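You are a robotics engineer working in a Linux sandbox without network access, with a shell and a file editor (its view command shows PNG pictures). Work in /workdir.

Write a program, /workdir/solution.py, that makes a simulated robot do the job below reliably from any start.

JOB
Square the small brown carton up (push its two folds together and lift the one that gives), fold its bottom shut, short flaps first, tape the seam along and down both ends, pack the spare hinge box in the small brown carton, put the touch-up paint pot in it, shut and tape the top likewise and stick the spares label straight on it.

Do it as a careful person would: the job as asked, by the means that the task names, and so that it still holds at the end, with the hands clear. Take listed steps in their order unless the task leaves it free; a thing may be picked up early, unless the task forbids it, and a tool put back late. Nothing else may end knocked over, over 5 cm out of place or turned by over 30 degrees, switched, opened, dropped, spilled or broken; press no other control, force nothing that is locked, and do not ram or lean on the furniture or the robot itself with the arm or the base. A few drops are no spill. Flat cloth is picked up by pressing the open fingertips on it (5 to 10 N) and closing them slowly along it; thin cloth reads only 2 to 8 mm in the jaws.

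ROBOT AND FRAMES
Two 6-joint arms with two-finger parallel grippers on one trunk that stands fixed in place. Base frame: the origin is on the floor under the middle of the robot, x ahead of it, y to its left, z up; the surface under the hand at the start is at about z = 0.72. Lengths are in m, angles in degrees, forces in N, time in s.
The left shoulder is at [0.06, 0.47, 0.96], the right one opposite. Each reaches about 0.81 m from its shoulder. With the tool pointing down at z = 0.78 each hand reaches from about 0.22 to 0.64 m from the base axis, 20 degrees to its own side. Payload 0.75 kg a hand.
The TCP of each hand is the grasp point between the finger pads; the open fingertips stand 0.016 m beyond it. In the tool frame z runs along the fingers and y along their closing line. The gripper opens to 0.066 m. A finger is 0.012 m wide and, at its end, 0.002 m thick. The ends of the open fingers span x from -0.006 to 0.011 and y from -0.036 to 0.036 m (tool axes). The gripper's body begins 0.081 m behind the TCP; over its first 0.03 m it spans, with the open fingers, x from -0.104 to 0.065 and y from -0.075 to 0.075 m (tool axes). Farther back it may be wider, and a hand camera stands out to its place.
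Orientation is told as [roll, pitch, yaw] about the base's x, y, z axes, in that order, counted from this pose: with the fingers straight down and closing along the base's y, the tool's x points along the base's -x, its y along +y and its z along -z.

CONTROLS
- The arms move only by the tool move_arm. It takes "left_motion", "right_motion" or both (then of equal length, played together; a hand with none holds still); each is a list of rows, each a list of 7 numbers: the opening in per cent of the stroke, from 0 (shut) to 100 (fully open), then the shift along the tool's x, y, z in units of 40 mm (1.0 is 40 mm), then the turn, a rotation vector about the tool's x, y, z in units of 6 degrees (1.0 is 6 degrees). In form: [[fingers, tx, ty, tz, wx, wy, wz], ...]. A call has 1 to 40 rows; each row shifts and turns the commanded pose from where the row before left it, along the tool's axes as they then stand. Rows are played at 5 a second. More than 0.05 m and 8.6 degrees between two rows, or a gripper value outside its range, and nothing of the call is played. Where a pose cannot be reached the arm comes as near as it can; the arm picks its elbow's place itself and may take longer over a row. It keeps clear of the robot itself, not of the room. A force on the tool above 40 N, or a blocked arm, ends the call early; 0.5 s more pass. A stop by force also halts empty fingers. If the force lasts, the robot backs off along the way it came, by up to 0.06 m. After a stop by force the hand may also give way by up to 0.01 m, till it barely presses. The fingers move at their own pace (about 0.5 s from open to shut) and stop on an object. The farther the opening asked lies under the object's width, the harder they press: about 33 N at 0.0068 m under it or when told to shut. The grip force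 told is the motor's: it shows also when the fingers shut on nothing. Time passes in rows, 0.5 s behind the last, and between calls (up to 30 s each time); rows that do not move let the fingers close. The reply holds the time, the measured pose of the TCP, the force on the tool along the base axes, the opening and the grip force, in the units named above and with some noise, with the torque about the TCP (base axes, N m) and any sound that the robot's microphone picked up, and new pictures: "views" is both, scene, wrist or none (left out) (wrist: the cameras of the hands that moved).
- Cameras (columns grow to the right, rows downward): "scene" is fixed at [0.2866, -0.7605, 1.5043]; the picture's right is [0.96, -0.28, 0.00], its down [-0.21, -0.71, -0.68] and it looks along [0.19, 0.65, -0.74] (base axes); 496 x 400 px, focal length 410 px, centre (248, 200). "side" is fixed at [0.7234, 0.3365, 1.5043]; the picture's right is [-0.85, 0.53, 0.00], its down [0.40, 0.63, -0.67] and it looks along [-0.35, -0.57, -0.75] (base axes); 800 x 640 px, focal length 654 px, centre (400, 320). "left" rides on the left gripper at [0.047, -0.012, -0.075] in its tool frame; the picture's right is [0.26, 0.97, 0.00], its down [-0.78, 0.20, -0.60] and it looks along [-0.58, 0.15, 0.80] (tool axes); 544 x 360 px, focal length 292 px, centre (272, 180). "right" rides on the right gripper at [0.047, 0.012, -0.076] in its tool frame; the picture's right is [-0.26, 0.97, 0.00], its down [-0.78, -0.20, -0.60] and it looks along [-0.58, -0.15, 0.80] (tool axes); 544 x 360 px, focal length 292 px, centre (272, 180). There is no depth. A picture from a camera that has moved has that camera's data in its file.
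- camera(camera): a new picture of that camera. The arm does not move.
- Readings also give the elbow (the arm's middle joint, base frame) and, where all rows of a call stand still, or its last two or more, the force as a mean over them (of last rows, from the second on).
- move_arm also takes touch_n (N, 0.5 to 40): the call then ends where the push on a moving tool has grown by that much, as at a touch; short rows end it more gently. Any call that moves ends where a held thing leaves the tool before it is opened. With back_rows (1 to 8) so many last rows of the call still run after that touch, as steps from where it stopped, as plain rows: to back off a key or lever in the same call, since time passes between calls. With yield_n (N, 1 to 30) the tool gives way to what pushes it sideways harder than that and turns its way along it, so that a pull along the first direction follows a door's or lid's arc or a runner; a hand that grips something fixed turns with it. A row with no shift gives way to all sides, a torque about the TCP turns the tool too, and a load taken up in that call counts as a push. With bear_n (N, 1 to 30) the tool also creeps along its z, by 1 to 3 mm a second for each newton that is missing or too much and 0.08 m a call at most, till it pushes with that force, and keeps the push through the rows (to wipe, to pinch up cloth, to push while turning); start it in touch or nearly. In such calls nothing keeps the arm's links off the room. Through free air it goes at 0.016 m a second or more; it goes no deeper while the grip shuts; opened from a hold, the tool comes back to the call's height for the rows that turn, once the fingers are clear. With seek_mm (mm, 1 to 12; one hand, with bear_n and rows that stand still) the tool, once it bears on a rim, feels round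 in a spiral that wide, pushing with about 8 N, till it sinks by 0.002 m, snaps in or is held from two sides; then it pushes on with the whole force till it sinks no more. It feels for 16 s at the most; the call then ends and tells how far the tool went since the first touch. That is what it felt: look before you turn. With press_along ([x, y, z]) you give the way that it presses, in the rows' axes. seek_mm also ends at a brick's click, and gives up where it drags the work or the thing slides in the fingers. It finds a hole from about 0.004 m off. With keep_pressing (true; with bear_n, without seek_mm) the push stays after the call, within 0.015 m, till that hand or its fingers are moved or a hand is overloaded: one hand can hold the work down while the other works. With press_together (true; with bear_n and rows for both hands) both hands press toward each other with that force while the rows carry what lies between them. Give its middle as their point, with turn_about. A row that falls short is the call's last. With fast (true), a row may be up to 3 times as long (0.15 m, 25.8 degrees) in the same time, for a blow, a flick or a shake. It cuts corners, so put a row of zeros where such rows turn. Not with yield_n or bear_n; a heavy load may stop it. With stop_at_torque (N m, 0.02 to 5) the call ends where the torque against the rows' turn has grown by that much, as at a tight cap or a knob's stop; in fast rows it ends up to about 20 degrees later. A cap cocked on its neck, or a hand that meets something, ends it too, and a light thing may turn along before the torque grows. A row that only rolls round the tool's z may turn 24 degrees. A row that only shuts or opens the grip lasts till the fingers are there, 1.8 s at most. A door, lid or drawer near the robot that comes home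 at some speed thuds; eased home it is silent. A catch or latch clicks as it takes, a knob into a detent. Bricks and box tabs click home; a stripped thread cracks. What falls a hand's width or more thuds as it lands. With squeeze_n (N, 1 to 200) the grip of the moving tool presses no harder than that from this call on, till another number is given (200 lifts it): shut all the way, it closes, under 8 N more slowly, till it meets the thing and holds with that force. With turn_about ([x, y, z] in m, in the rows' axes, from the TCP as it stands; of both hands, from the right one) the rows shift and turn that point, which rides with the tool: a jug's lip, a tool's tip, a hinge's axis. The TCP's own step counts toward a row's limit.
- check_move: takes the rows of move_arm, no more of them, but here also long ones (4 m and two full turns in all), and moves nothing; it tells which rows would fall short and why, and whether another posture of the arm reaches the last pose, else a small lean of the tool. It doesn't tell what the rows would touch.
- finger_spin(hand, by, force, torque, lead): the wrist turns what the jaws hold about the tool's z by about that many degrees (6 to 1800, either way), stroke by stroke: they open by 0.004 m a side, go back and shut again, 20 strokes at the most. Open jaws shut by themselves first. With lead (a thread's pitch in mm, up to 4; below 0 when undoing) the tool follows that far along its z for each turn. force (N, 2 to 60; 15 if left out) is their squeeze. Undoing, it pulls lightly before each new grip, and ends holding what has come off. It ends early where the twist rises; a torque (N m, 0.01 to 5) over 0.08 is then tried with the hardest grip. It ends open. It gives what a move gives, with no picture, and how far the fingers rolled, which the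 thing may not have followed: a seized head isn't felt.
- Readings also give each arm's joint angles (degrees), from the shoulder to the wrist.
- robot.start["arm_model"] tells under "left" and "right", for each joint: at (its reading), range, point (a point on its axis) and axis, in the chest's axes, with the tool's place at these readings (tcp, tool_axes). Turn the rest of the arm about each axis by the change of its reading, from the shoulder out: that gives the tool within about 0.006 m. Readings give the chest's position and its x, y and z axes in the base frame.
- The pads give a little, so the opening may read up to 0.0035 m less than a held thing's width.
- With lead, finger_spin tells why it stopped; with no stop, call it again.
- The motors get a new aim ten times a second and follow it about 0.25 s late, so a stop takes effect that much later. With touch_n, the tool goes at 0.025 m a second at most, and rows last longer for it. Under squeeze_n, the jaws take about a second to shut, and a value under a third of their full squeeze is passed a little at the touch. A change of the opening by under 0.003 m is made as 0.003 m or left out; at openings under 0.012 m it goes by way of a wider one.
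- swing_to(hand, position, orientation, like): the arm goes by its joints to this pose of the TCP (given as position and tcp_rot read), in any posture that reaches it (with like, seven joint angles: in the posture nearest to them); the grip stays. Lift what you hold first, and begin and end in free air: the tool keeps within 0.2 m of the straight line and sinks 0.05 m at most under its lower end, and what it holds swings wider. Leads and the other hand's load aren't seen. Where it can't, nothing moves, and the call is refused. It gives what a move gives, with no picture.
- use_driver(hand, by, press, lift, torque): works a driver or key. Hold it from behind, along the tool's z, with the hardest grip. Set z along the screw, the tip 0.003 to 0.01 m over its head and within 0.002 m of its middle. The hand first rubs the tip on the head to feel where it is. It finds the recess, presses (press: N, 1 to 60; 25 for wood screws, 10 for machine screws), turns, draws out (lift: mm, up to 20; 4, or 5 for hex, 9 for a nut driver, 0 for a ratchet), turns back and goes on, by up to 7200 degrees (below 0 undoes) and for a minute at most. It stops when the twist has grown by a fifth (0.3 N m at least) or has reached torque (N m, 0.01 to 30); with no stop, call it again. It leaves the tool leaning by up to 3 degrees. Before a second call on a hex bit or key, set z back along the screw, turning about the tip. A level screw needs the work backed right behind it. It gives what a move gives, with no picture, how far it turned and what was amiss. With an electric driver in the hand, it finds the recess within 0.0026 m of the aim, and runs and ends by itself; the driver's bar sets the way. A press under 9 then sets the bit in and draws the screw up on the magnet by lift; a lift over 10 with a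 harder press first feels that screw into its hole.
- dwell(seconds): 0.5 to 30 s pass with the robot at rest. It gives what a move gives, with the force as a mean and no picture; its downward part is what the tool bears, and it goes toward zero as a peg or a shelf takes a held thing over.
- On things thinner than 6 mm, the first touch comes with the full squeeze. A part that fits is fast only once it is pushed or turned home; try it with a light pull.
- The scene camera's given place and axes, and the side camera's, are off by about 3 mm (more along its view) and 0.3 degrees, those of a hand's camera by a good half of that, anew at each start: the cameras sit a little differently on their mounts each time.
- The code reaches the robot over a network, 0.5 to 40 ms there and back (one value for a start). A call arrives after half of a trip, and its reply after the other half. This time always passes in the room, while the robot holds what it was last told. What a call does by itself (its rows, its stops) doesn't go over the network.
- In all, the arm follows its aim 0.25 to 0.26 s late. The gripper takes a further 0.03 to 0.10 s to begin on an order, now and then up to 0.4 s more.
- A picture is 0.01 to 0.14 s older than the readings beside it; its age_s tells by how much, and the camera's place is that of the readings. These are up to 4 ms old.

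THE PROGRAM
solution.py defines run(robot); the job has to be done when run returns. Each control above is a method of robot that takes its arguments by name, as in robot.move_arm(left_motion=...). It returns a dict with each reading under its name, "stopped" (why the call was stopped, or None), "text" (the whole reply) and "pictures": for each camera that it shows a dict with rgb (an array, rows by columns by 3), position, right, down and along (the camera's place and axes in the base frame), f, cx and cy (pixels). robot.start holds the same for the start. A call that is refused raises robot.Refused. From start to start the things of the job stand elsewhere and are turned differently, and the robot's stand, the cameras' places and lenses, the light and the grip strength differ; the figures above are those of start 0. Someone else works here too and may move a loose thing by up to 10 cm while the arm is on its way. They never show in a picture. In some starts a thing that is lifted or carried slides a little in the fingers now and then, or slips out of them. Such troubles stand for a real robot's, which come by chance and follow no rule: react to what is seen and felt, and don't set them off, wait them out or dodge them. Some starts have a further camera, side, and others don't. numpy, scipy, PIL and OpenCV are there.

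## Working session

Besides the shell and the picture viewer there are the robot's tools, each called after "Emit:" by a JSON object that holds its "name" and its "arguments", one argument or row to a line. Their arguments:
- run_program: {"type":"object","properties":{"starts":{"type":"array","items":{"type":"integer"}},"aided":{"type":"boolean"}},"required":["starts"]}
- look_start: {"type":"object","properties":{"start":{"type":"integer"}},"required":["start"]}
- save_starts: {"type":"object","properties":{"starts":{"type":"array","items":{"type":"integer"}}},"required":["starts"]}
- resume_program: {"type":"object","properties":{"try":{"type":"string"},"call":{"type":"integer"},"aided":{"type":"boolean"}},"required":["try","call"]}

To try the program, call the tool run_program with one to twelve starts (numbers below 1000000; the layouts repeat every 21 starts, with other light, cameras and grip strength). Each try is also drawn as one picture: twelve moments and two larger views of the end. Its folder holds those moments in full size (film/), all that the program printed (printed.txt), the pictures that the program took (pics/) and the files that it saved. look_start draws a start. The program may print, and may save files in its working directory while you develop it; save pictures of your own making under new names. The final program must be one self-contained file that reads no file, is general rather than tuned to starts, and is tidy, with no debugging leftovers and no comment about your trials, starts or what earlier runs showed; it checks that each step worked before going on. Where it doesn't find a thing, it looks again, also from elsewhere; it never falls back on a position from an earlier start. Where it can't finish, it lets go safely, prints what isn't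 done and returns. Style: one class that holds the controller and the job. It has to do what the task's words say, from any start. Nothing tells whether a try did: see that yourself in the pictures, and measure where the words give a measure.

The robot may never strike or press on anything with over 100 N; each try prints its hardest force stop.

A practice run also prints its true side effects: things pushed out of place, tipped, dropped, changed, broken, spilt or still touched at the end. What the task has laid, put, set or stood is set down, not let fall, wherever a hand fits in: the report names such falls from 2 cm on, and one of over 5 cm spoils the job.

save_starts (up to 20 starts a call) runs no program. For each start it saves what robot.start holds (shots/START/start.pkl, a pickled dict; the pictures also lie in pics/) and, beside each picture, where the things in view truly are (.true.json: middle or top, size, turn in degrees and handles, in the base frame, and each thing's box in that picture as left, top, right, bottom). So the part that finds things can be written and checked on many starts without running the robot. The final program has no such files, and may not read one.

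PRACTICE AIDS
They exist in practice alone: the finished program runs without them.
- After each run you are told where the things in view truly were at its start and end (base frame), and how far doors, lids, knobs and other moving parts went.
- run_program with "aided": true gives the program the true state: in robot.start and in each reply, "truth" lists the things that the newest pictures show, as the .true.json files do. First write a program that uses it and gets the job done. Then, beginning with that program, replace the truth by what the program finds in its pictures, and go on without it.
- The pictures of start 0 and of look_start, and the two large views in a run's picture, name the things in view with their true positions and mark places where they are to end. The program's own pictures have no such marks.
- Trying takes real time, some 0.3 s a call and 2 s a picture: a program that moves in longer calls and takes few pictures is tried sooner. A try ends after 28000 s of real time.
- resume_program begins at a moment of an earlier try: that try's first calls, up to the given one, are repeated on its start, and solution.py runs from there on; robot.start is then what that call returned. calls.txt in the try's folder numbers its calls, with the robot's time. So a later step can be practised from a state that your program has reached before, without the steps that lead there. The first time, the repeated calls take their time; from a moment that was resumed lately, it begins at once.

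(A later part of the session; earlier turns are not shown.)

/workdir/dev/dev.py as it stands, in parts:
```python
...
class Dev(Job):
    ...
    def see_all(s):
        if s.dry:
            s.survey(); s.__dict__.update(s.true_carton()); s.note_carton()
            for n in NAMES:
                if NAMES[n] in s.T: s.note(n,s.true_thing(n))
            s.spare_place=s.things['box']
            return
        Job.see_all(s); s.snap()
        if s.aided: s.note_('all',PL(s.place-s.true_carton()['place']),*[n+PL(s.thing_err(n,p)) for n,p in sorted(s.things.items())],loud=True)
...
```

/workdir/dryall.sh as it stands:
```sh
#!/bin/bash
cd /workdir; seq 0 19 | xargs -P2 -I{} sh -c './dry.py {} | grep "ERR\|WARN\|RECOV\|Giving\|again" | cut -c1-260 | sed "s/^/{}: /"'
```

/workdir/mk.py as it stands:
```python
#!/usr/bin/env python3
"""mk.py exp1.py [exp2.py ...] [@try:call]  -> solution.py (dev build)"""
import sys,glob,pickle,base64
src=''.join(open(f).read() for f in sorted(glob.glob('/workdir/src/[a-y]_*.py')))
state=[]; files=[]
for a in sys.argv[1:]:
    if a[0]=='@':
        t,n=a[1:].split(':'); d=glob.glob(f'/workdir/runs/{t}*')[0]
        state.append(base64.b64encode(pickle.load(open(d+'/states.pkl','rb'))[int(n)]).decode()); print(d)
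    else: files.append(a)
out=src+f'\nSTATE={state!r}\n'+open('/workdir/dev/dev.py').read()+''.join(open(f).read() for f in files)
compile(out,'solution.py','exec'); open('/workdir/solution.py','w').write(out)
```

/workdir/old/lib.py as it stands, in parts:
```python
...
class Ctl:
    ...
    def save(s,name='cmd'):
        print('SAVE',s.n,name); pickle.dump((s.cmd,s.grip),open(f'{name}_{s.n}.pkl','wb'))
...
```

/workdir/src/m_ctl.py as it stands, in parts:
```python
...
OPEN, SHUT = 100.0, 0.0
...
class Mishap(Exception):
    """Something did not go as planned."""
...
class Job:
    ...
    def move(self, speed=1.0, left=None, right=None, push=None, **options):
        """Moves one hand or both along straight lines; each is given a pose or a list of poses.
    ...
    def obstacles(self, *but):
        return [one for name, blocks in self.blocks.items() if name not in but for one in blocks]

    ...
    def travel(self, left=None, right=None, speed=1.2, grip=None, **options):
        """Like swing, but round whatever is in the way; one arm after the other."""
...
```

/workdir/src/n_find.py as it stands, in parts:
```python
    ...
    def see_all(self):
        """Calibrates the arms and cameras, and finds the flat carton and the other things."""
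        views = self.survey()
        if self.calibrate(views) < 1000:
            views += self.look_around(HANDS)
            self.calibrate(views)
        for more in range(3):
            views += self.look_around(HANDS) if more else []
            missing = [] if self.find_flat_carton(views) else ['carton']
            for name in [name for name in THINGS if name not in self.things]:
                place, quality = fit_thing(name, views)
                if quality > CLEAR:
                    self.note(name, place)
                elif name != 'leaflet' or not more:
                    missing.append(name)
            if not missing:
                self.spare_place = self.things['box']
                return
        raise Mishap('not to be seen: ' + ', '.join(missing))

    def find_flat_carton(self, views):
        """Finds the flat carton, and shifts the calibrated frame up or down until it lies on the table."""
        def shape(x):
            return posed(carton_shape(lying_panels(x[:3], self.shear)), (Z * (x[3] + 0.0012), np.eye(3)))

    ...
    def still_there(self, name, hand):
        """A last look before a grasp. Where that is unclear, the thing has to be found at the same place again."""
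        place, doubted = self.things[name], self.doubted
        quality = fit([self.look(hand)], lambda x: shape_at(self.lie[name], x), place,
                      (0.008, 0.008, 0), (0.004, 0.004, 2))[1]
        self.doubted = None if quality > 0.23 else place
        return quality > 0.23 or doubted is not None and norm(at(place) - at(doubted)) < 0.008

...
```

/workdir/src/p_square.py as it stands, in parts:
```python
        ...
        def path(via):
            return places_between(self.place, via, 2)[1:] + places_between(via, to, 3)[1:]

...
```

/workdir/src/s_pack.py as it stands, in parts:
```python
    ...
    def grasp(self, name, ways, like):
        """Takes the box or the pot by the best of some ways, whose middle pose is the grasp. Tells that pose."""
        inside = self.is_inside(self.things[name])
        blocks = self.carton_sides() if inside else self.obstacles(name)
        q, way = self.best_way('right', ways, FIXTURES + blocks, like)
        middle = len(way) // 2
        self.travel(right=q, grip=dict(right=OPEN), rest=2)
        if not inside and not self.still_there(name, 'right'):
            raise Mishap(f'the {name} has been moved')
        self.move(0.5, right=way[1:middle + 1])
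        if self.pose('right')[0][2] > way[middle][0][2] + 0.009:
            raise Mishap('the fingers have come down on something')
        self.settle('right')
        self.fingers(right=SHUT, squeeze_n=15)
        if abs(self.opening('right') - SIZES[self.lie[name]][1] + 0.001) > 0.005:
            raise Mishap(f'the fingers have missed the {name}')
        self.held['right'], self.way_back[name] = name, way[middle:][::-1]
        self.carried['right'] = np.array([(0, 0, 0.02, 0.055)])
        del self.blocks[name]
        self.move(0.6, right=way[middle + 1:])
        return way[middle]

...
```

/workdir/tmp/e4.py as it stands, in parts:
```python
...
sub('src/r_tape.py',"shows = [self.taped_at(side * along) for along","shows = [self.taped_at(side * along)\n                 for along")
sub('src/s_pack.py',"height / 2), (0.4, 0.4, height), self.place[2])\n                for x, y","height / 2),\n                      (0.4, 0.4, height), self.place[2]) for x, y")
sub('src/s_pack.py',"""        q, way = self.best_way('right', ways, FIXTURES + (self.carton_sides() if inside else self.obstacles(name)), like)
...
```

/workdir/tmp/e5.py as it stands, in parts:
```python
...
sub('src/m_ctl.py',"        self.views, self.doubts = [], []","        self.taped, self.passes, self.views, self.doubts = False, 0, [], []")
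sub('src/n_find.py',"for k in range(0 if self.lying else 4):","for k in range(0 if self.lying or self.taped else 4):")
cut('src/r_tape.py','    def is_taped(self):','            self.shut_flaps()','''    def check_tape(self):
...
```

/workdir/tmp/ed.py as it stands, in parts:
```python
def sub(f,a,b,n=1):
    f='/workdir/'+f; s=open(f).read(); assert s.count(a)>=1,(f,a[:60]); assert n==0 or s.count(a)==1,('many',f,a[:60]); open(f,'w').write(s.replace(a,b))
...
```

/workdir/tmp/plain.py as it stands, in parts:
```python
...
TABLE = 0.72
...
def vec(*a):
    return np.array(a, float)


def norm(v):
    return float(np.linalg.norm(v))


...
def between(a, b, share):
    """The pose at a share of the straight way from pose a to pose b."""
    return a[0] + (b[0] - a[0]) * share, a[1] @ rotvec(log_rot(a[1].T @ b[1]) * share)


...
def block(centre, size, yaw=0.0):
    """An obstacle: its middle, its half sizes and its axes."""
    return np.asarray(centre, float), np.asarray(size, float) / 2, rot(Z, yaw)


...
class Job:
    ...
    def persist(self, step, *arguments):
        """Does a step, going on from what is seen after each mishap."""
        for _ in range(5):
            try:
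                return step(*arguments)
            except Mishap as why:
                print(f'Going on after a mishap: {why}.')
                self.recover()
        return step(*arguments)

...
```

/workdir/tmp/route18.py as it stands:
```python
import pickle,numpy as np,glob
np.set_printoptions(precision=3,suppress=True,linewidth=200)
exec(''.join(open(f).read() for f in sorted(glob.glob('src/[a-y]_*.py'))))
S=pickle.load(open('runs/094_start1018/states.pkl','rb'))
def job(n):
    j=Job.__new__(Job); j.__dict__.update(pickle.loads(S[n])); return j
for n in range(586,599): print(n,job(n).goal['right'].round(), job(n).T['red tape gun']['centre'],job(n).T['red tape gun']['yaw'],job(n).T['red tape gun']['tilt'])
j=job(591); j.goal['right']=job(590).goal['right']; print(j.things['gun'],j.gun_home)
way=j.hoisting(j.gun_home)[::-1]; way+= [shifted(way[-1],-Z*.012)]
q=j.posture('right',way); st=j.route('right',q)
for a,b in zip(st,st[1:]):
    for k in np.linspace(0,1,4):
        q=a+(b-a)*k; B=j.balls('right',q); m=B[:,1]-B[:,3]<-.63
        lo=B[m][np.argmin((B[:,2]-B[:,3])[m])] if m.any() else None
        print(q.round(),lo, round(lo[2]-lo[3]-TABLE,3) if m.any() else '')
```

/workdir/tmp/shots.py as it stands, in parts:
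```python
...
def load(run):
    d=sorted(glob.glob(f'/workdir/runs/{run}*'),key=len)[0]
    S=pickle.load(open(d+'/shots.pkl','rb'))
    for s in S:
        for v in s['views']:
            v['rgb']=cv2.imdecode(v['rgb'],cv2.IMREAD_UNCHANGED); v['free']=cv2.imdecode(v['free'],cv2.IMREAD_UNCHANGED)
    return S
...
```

```bash
cd /workdir && for d in runs/08[4-9]_* runs/09*_*; do m=$(grep -h -i "mishap\|again" $d/printed.txt | cut -c1-90 | sed 's/Going on after a mishap: //; s/Mishap: //' | tr '\n' '|'); [ -n "$m" ] && echo "${d#runs/} $m"; done; python3 - <<'E'
import pickle,glob,numpy as np
for d in sorted(glob.glob('runs/08[4-9]_*')+glob.glob('runs/09*_*')):
    try: S=pickle.load(open(d+'/states.pkl','rb'))
    except Exception: continue
    last={}
    for n in sorted(S):
        s=pickle.loads(S[n])
        for name,key in (('spare hinge box','box'),('touch-up paint pot','pot'),('red tape gun','gun'),('label feeder','feeder'),('carton leaflet','l')):
            t=s['T'].get(name)
            if not t: continue
            c=np.array(t['centre'])
            if name in last and np.linalg.norm(c-last[name])>.025 and abs(c[2]-last[name][2])<.002 and c[2]<.76+(key=='l') and key not in s['held'].values(): print(d[5:],n,key,last[name],c,'stage',s['stage'])
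            last[name]=c
E
```

```text
084_start1 stopped in row 5 (right hand): the force on the tool passed its l|
084_start17 Taking the gun again: the gun has slipped out of the fingers.|
088_start233 stopped in row 7 (right hand): the force on the tool passed its l|stopped in row 15 (right hand): the force on the tool passed its |
088_start363 the fingers have missed the pot.|
089_start472 Taking the gun again: the gun has slipped out of the fingers.|
089_start538 the fingers have missed the box.|
089_start582 the fingers have come down on something.|
091_start670 the gun has slipped out of the fingers.|
091_start692 the box has slipped out of the fingers.|
092_start1008 the fingers have missed the box.|the box has slipped out of the fingers.|
092_start1009 stopped in row 7 (right hand): the force on the tool passed its limit at 41 N (the|
092_start1010 the box has slipped out of the fingers.|
092_start1012 the box has been moved.|
093_start1009 the box has slipped out of the fingers.|
093_start1010 the box has slipped out of the fingers.|the box has slipped out of the fingers.|
094_start1015 the fingers have missed the box.|
094_start1016 the fingers have missed the pot.|
094_start1018 Taking the gun again: the gun has slipped out of the fingers.|the gun has slipped out of the fingers.|
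094_start1019 the box has been moved.|
094_start1020 the box has slipped out of the fingers.|the gun has slipped out of the fingers.|
094_start1022 the fingers have missed the box.|
084_start1 580 pot [ 0.347 -0.041  0.752] [ 0.396 -0.051  0.753] stage 7
084_start11 377 pot [ 0.346 -0.044  0.752] [ 0.4   -0.057  0.752] stage 7
084_start15 356 pot [ 0.368 -0.042  0.752] [ 0.404 -0.051  0.752] stage 7
084_start16 367 pot [ 0.346 -0.021  0.752] [ 0.386 -0.052  0.752] stage 7
084_start17 375 pot [ 0.362 -0.046  0.752] [ 0.4   -0.058  0.752] stage 7
084_start7 377 box [ 0.327 -0.118  0.745] [ 0.361 -0.119  0.745] stage 7
084_start7 377 pot [ 0.334 -0.041  0.752] [ 0.406 -0.055  0.752] stage 7
085_start105 364 pot [ 0.319 -0.045  0.752] [ 0.4   -0.051  0.753] stage 7
085_start128 370 pot [ 0.355 -0.047  0.752] [ 0.407 -0.054  0.752] stage 7
085_start150 371 pot [ 0.353 -0.041  0.752] [ 0.406 -0.054  0.752] stage 7
085_start18 418 pot [ 0.344 -0.044  0.752] [ 0.409 -0.055  0.752] stage 7
085_start19 365 pot [ 0.348 -0.048  0.752] [ 0.4   -0.06   0.752] stage 7
085_start20 377 pot [ 0.352 -0.044  0.752] [ 0.408 -0.057  0.752] stage 7
088_start211 445 pot [ 0.351 -0.046  0.752] [ 0.393 -0.057  0.752] stage 7
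088_start233 366 pot [ 0.347 -0.044  0.752] [ 0.402 -0.057  0.752] stage 7
088_start276 357 pot [ 0.346 -0.039  0.752] [ 0.406 -0.051  0.752] stage 7
088_start319 396 pot [ 0.357 -0.044  0.752] [ 0.405 -0.058  0.752] stage 7
088_start341 352 pot [ 0.362 -0.039  0.752] [ 0.404 -0.051  0.752] stage 7
088_start363 351 pot [ 0.595 -0.399  0.748] [ 0.661 -0.433  0.748] stage 6
088_start363 395 pot [ 0.364 -0.04   0.752] [ 0.4   -0.052  0.752] stage 7
088_start406 383 pot [ 0.352 -0.041  0.752] [ 0.407 -0.057  0.752] stage 7
088_start428 353 pot [ 0.363 -0.043  0.752] [ 0.403 -0.054  0.752] stage 7
089_start233 362 pot [ 0.348 -0.042  0.752] [ 0.403 -0.053  0.752] stage 7
089_start450 351 pot [ 0.368 -0.042  0.752] [ 0.404 -0.053  0.752] stage 7
089_start472 379 pot [ 0.37  -0.035  0.752] [ 0.41  -0.047  0.752] stage 7
089_start494 405 pot [ 0.353 -0.044  0.752] [ 0.406 -0.057  0.752] stage 7
089_start516 369 pot [ 0.345 -0.05   0.752] [ 0.406 -0.061  0.752] stage 7
089_start538 300 box [ 0.497 -0.391  0.741] [ 0.455 -0.333  0.741] stage 5
089_start538 380 pot [ 0.362 -0.042  0.752] [ 0.406 -0.054  0.752] stage 7
089_start560 369 pot [ 0.347 -0.042  0.752] [ 0.403 -0.053  0.752] stage 7
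089_start582 330 pot [ 0.597 -0.444  0.748] [ 0.642 -0.49   0.748] stage 6
089_start582 379 pot [ 0.364 -0.046  0.752] [ 0.402 -0.057  0.752] stage 7
091_start16 369 pot [ 0.348 -0.022  0.752] [ 0.386 -0.055  0.752] stage 7
091_start604 383 pot [ 0.351 -0.019  0.752] [ 0.39  -0.054  0.752] stage 7
091_start626 381 pot [ 0.363 -0.042  0.752] [ 0.403 -0.056  0.752] stage 7
091_start648 365 pot [ 0.347 -0.042  0.752] [ 0.403 -0.055  0.752] stage 7
091_start670 366 pot [ 0.347 -0.042  0.752] [ 0.403 -0.055  0.752] stage 7
091_start692 403 pot [ 0.347 -0.045  0.752] [ 0.406 -0.055  0.752] stage 7
093_start1008 368 pot [ 0.323 -0.043  0.752] [ 0.402 -0.053  0.752] stage 7
093_start1009 401 pot [ 0.348 -0.032  0.752] [ 0.397 -0.044  0.752] stage 7
093_start1010 421 pot [ 0.349 -0.047  0.752] [ 0.399 -0.06   0.752] stage 7
094_start1014 348 pot [ 0.364 -0.035  0.752] [ 0.406 -0.05   0.752] stage 7
094_start1015 304 box [ 0.392 -0.448  0.741] [ 0.328 -0.414  0.741] stage 5
094_start1015 379 pot [ 0.351 -0.061  0.752] [ 0.405 -0.053  0.752] stage 7
094_start1016 328 pot [ 0.59  -0.41   0.748] [ 0.596 -0.483  0.748] stage 6
094_start1016 374 pot [ 0.36  -0.044  0.752] [ 0.399 -0.052  0.752] stage 7
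094_start1017 355 pot [ 0.365 -0.043  0.752] [ 0.406 -0.056  0.752] stage 7
094_start1018 372 pot [ 0.369 -0.037  0.752] [ 0.41  -0.048  0.752] stage 7
094_start1019 321 box [ 0.4   -0.456  0.741] [ 0.313 -0.467  0.741] stage 5
094_start1019 399 pot [ 0.357 -0.046  0.752] [ 0.405 -0.069  0.752] stage 7
094_start1020 370 pot [ 0.346 -0.046  0.752] [ 0.406 -0.058  0.752] stage 7
094_start1021 353 pot [ 0.37  -0.04   0.752] [ 0.408 -0.056  0.752] stage 7
094_start1022 310 box [ 0.418 -0.447  0.741] [ 0.454 -0.383  0.741] stage 5
094_start1022 391 pot [ 0.344 -0.042  0.752] [ 0.403 -0.058  0.752] stage 7
094_start1023 355 pot [ 0.363 -0.047  0.752] [ 0.4   -0.055  0.752] stage 7
```

```bash
cd /workdir && python3 - <<'E'
def L(d):
    t=0;o=[]
    for l in open(f'runs/{d}/calls.txt'):
        w=l.split(); o.append((int(w[0]),w[3][0],round(float(w[1])-t,1))); t=float(w[1])
    return o
import difflib
a,b=L('092_start1009'),L('093_start1009')
key=lambda x:[(c,round(dt/1.5)) if c=='m' else c for n,c,dt in x]
for op,i,j,k,l in difflib.SequenceMatcher(None,key(a),key(b),autojunk=False).get_opcodes():
    if op!='equal' and abs((j-i)-(l-k))>2: print(op,i+1,j,k+1,l,[f'{c}{dt}' for n,c,dt in a[i:j]][:14])
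print([f'{n}{c}{dt}' for n,c,dt in a[325:375]])
E
grep -c . runs/093_start1009/trace.txt; for d in runs/09[1-4]_*; do [ -f $d/trace.txt ] && python3 - $d <<'E'
import sys,re,numpy as np
m=[]
for l in open(sys.argv[1]+'/trace.txt'):
    for h,f in re.findall(r' ([LR])\[[^]]*\]\[([^]]*)\]',l):
        m.append((round(np.linalg.norm([int(x) for x in f.split()])),l.split()[1],h))
print(sys.argv[1][5:],sorted(m)[::-1][:3])
E
done
```

```text
delete 40 76 40 39 ['m3.7', 'm1.6', 'm0.9', 'm1.0', 'm0.9', 'm1.6', 'm0.9', 'm1.2', 'm1.7', 'm1.4', 'm1.7', 'm1.4', 'm1.7', 'm1.4']
insert 245 244 208 210 []
insert 350 349 321 325 []
insert 398 397 376 378 []
insert 486 485 471 473 []
insert 487 486 475 477 []
insert 490 489 481 483 []
['326m1.3', '327m1.2', '328m1.5', '329m3.0', '330s1.3', '331m4.8', '332m3.4', '333s1.4', '334m4.3', '335c0.0', '336c0.1', '337c0.0', '338m4.7', '339c0.0', '340c0.0', '341m2.0', '342c0.0', '343m3.8', '344s1.3', '345m2.4', '346c0.0', '347m2.3', '348m1.0', '349m1.1', '350m1.0', '351m1.1', '352m1.4', '353m1.1', '354s0.8', '355m1.3', '356s1.4', '357m4.0', '358c0.0', '359c0.1', '360c0.0', '361m4.7', '362c0.1', '363c0.0', '364m2.0', '365c0.0', '366m4.7', '367c0.0', '368m2.2', '369m2.2', '370m2.1', '371m5.6', '372m1.0', '373m0.9', '374m1.0', '375m4.5']
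576
091_start16 [(30, 'plant:1432', 'R'), (27, 'drag_flat:1418', 'R'), (25, 'put_back:1865', 'R')]
091_start604 [(23, 'drag_flat:1418', 'R'), (23, 'bend_square:1492', 'R'), (22, 'bend_square:1499', 'L')]
091_start626 [(25, 'bend_square:1492', 'R'), (23, 'tape_far_end:1915', 'L'), (21, 'bend_square:1491', 'R')]
091_start648 [(25, 'bend_square:1499', 'L'), (20, 'tape_far_end:1915', 'L'), (20, 'tape_far_end:1915', 'L')]
091_start670 [(23, 'tape_far_end:1915', 'L'), (20, 'tape_far_end:1918', 'R'), (20, 'put_back:1865', 'R')]
091_start692 [(23, 'tape_far_end:1915', 'L'), (20, 'tape_far_end:1918', 'R'), (20, 'pinch_and_turn:1575', 'L')]
093_start1008 [(25, 'drag_flat:1420', 'R'), (22, 'plant:1434', 'R'), (21, 'tape_far_end:1917', 'L')]
093_start1009 [(28, 'plant:1434', 'R'), (24, 'tape_far_end:1917', 'L'), (24, 'bend_square:1494', 'R')]
093_start1010 [(29, 'plant:1434', 'R'), (24, 'bend_square:1494', 'R'), (23, 'pinch_and_turn:1575', 'L')]
094_start1014 [(21, 'tape_far_end:1917', 'L'), (21, 'plant:1434', 'R'), (21, 'bend_square:1494', 'R')]
094_start1015 [(24, 'bend_square:1501', 'L'), (23, 'drag_flat:1420', 'R'), (21, 'tape_far_end:1917', 'L')]
094_start1016 [(22, 'bend_square:1493', 'R'), (21, 'bend_square:1494', 'R'), (20, 'tape_far_end:1917', 'L')]
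094_start1017 [(24, 'pinch_and_turn:1575', 'L'), (24, 'bend_square:1501', 'L'), (22, 'tape_far_end:1917', 'L')]
094_start1018 [(24, 'plant:1434', 'R'), (23, 'tape_far_end:1917', 'L'), (23, 'put_in:2145', 'R')]
094_start1019 [(21, 'tape_far_end:1917', 'L'), (21, 'pinch_and_turn:1575', 'L'), (21, 'bend_square:1501', 'L')]
094_start1020 [(26, 'plant:1434', 'R'), (24, 'bend_square:1501', 'L'), (23, 'bend_square:1493', 'R')]
094_start1021 [(28, 'plant:1434', 'R'), (21, 'tape_far_end:1917', 'L'), (21, 'bend_square:1494', 'R')]
094_start1022 [(25, 'bend_square:1501', 'L'), (22, 'bend_square:1494', 'R'), (22, 'bend_square:1493', 'R')]
094_start1023 [(24, 'tape_far_end:1917', 'L'), (23, 'pinch_and_turn:1575', 'L'), (23, 'bend_square:1501', 'L')]
```

```bash
cd /workdir && python3 - <<'E'
from PIL import Image,ImageDraw
import glob
d='runs/092_start1009/pics/'
cams=[l.split()[0] for l in open('runs/092_start1009/calls.txt') if 'camera' in l]
fs=sorted(f for f in glob.glob(d+'*.png') if '000_' not in f); print(len(cams),len(fs))
m=dict(zip(map(int,cams),fs))
W=Image.new('RGB',(1088,720))
for k,n in enumerate((339,346,362,367)):
    i=Image.open(m[n]); ImageDraw.Draw(i).text((5,5),str(n)); W.paste(i,(544*(k%2),360*(k//2)))
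W.save('tmp/m.png')
E
```

```text
128 128
```

View /workdir/tmp/m.png

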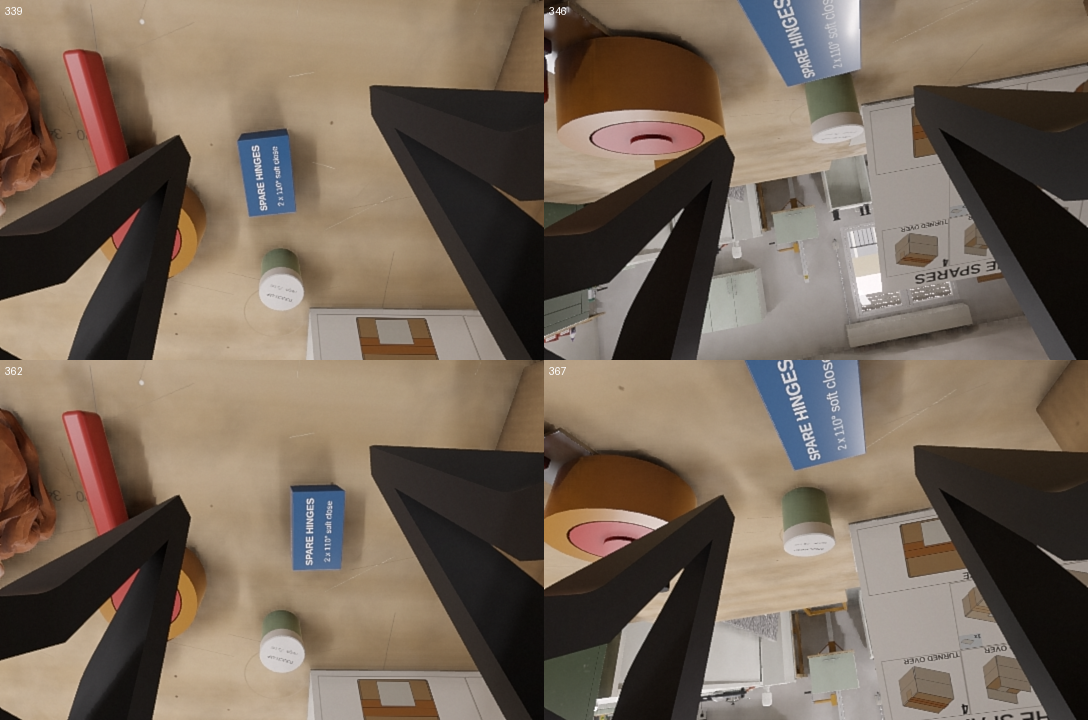

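```bash
cd /workdir && python3 - <<'E'
import sys; sys.path.insert(0,'tmp')
from ed import *
sub('src/s_pack.py','''        self.travel(right=q, grip=dict(right=OPEN), rest=2)
        if not inside and not self.still_there(name, 'right'):
            raise Mishap(f'the {name} has been moved')
        self.move(0.5, right=way[1:middle + 1])
''','''        self.travel(right=q, grip=dict(right=OPEN))
        self.move(0.5, right=way[1:middle] + [between(way[middle - 1], way[middle], 0.6)], rest=2)
        if not inside and not self.still_there(name, 'right'):
            raise Mishap(f'the {name} has been moved')
        self.move(0.4, right=way[middle])
''')
sub('src/n_find.py','''            if not missing:
                self.spare_place = self.things['box']
                return
        raise Mishap('not to be seen: ' + ', '.join(missing))
''','''            if not missing:
                return self.note_table()
        raise Mishap('not to be seen: ' + ', '.join(missing))

    def note_table(self):
        """Notes a place to set things down, and enters whatever may lie beyond the gun among the obstacles."""
        self.spare_place = self.things['box']
        self.blocks['clutter'] = [block(vec(0.5, self.things['gun'][1] - 0.29, TABLE + 0.06), (0.6, 0.4, 0.12))]
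''')
sub('dev/dev.py',"s.spare_place=s.things['box']","s.note_table()")
sub('tmp/route18.py',"way=j.hoisting","j.things['gun']=j.gun_home; j.note_table(); way=j.hoisting")
E
python3 tmp/route18.py | tail -22; ./mk.py dev/x.py && ./dryall.sh
```

```text
598 [-29.  27. 145. 153.  31.  10.] [0.441, -0.553, 0.755] 0.0 10
[ 0.469 -0.55  -1.   ] [ 0.469 -0.55  -1.   ]
[ -38.   12.  102. -145.  -64.  -87.] [ 0.483 -0.572  0.919  0.06 ] 0.139
[ -30.    6.  102. -141.  -58.  -93.] [ 0.513 -0.62   1.01   0.013] 0.277
[ -22.   -0.  102. -138.  -52.  -99.] [ 0.413 -0.634  1.113  0.048] 0.345
[ -15.   -6.  102. -134.  -46. -105.] [ 0.424 -0.585  1.159  0.048] 0.391
[ -15.   -6.  102. -134.  -46. -105.] [ 0.424 -0.585  1.159  0.048] 0.391
[ -17.   -9.  104. -113.  -35.  -80.] None 
[-18. -11. 106. -93. -25. -54.] None 
[-20. -13. 108. -73. -14. -29.] [ 0.663 -0.705  1.237  0.03 ] 0.487
[-20. -13. 108. -73. -14. -29.] [ 0.663 -0.705  1.237  0.03 ] 0.487
[-20. -13. 108. -73.  -3. -29.] [ 0.431 -0.605  1.187  0.035] 0.432
[-20. -13. 108. -73.   7. -29.] [ 0.419 -0.622  1.183  0.035] 0.428
[-20. -13. 108. -73.  18. -29.] [ 0.404 -0.636  1.179  0.035] 0.424
[-20. -13. 108. -73.  18. -29.] [ 0.404 -0.636  1.179  0.035] 0.424
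[-23. -18. 111. -39.  37.  13.] [ 0.428 -0.784  0.984  0.03 ] 0.234
[-26. -22. 114.  -5.  57.  55.] [ 0.353 -0.614  0.999  0.06 ] 0.219
[-28. -26. 117.  29.  76.  97.] [ 0.251 -0.606  1.158  0.048] 0.39
[-28. -26. 117.  29.  76.  97.] [ 0.251 -0.606  1.158  0.048] 0.39
[-30. -19. 120.  30.  66. 105.] [ 0.264 -0.616  1.116  0.048] 0.348
[-31. -13. 123.  32.  55. 113.] [ 0.389 -0.617  1.025  0.024] 0.281
[-33.  -7. 126.  33.  44. 121.] [ 0.409 -0.628  0.933  0.006] 0.207
```

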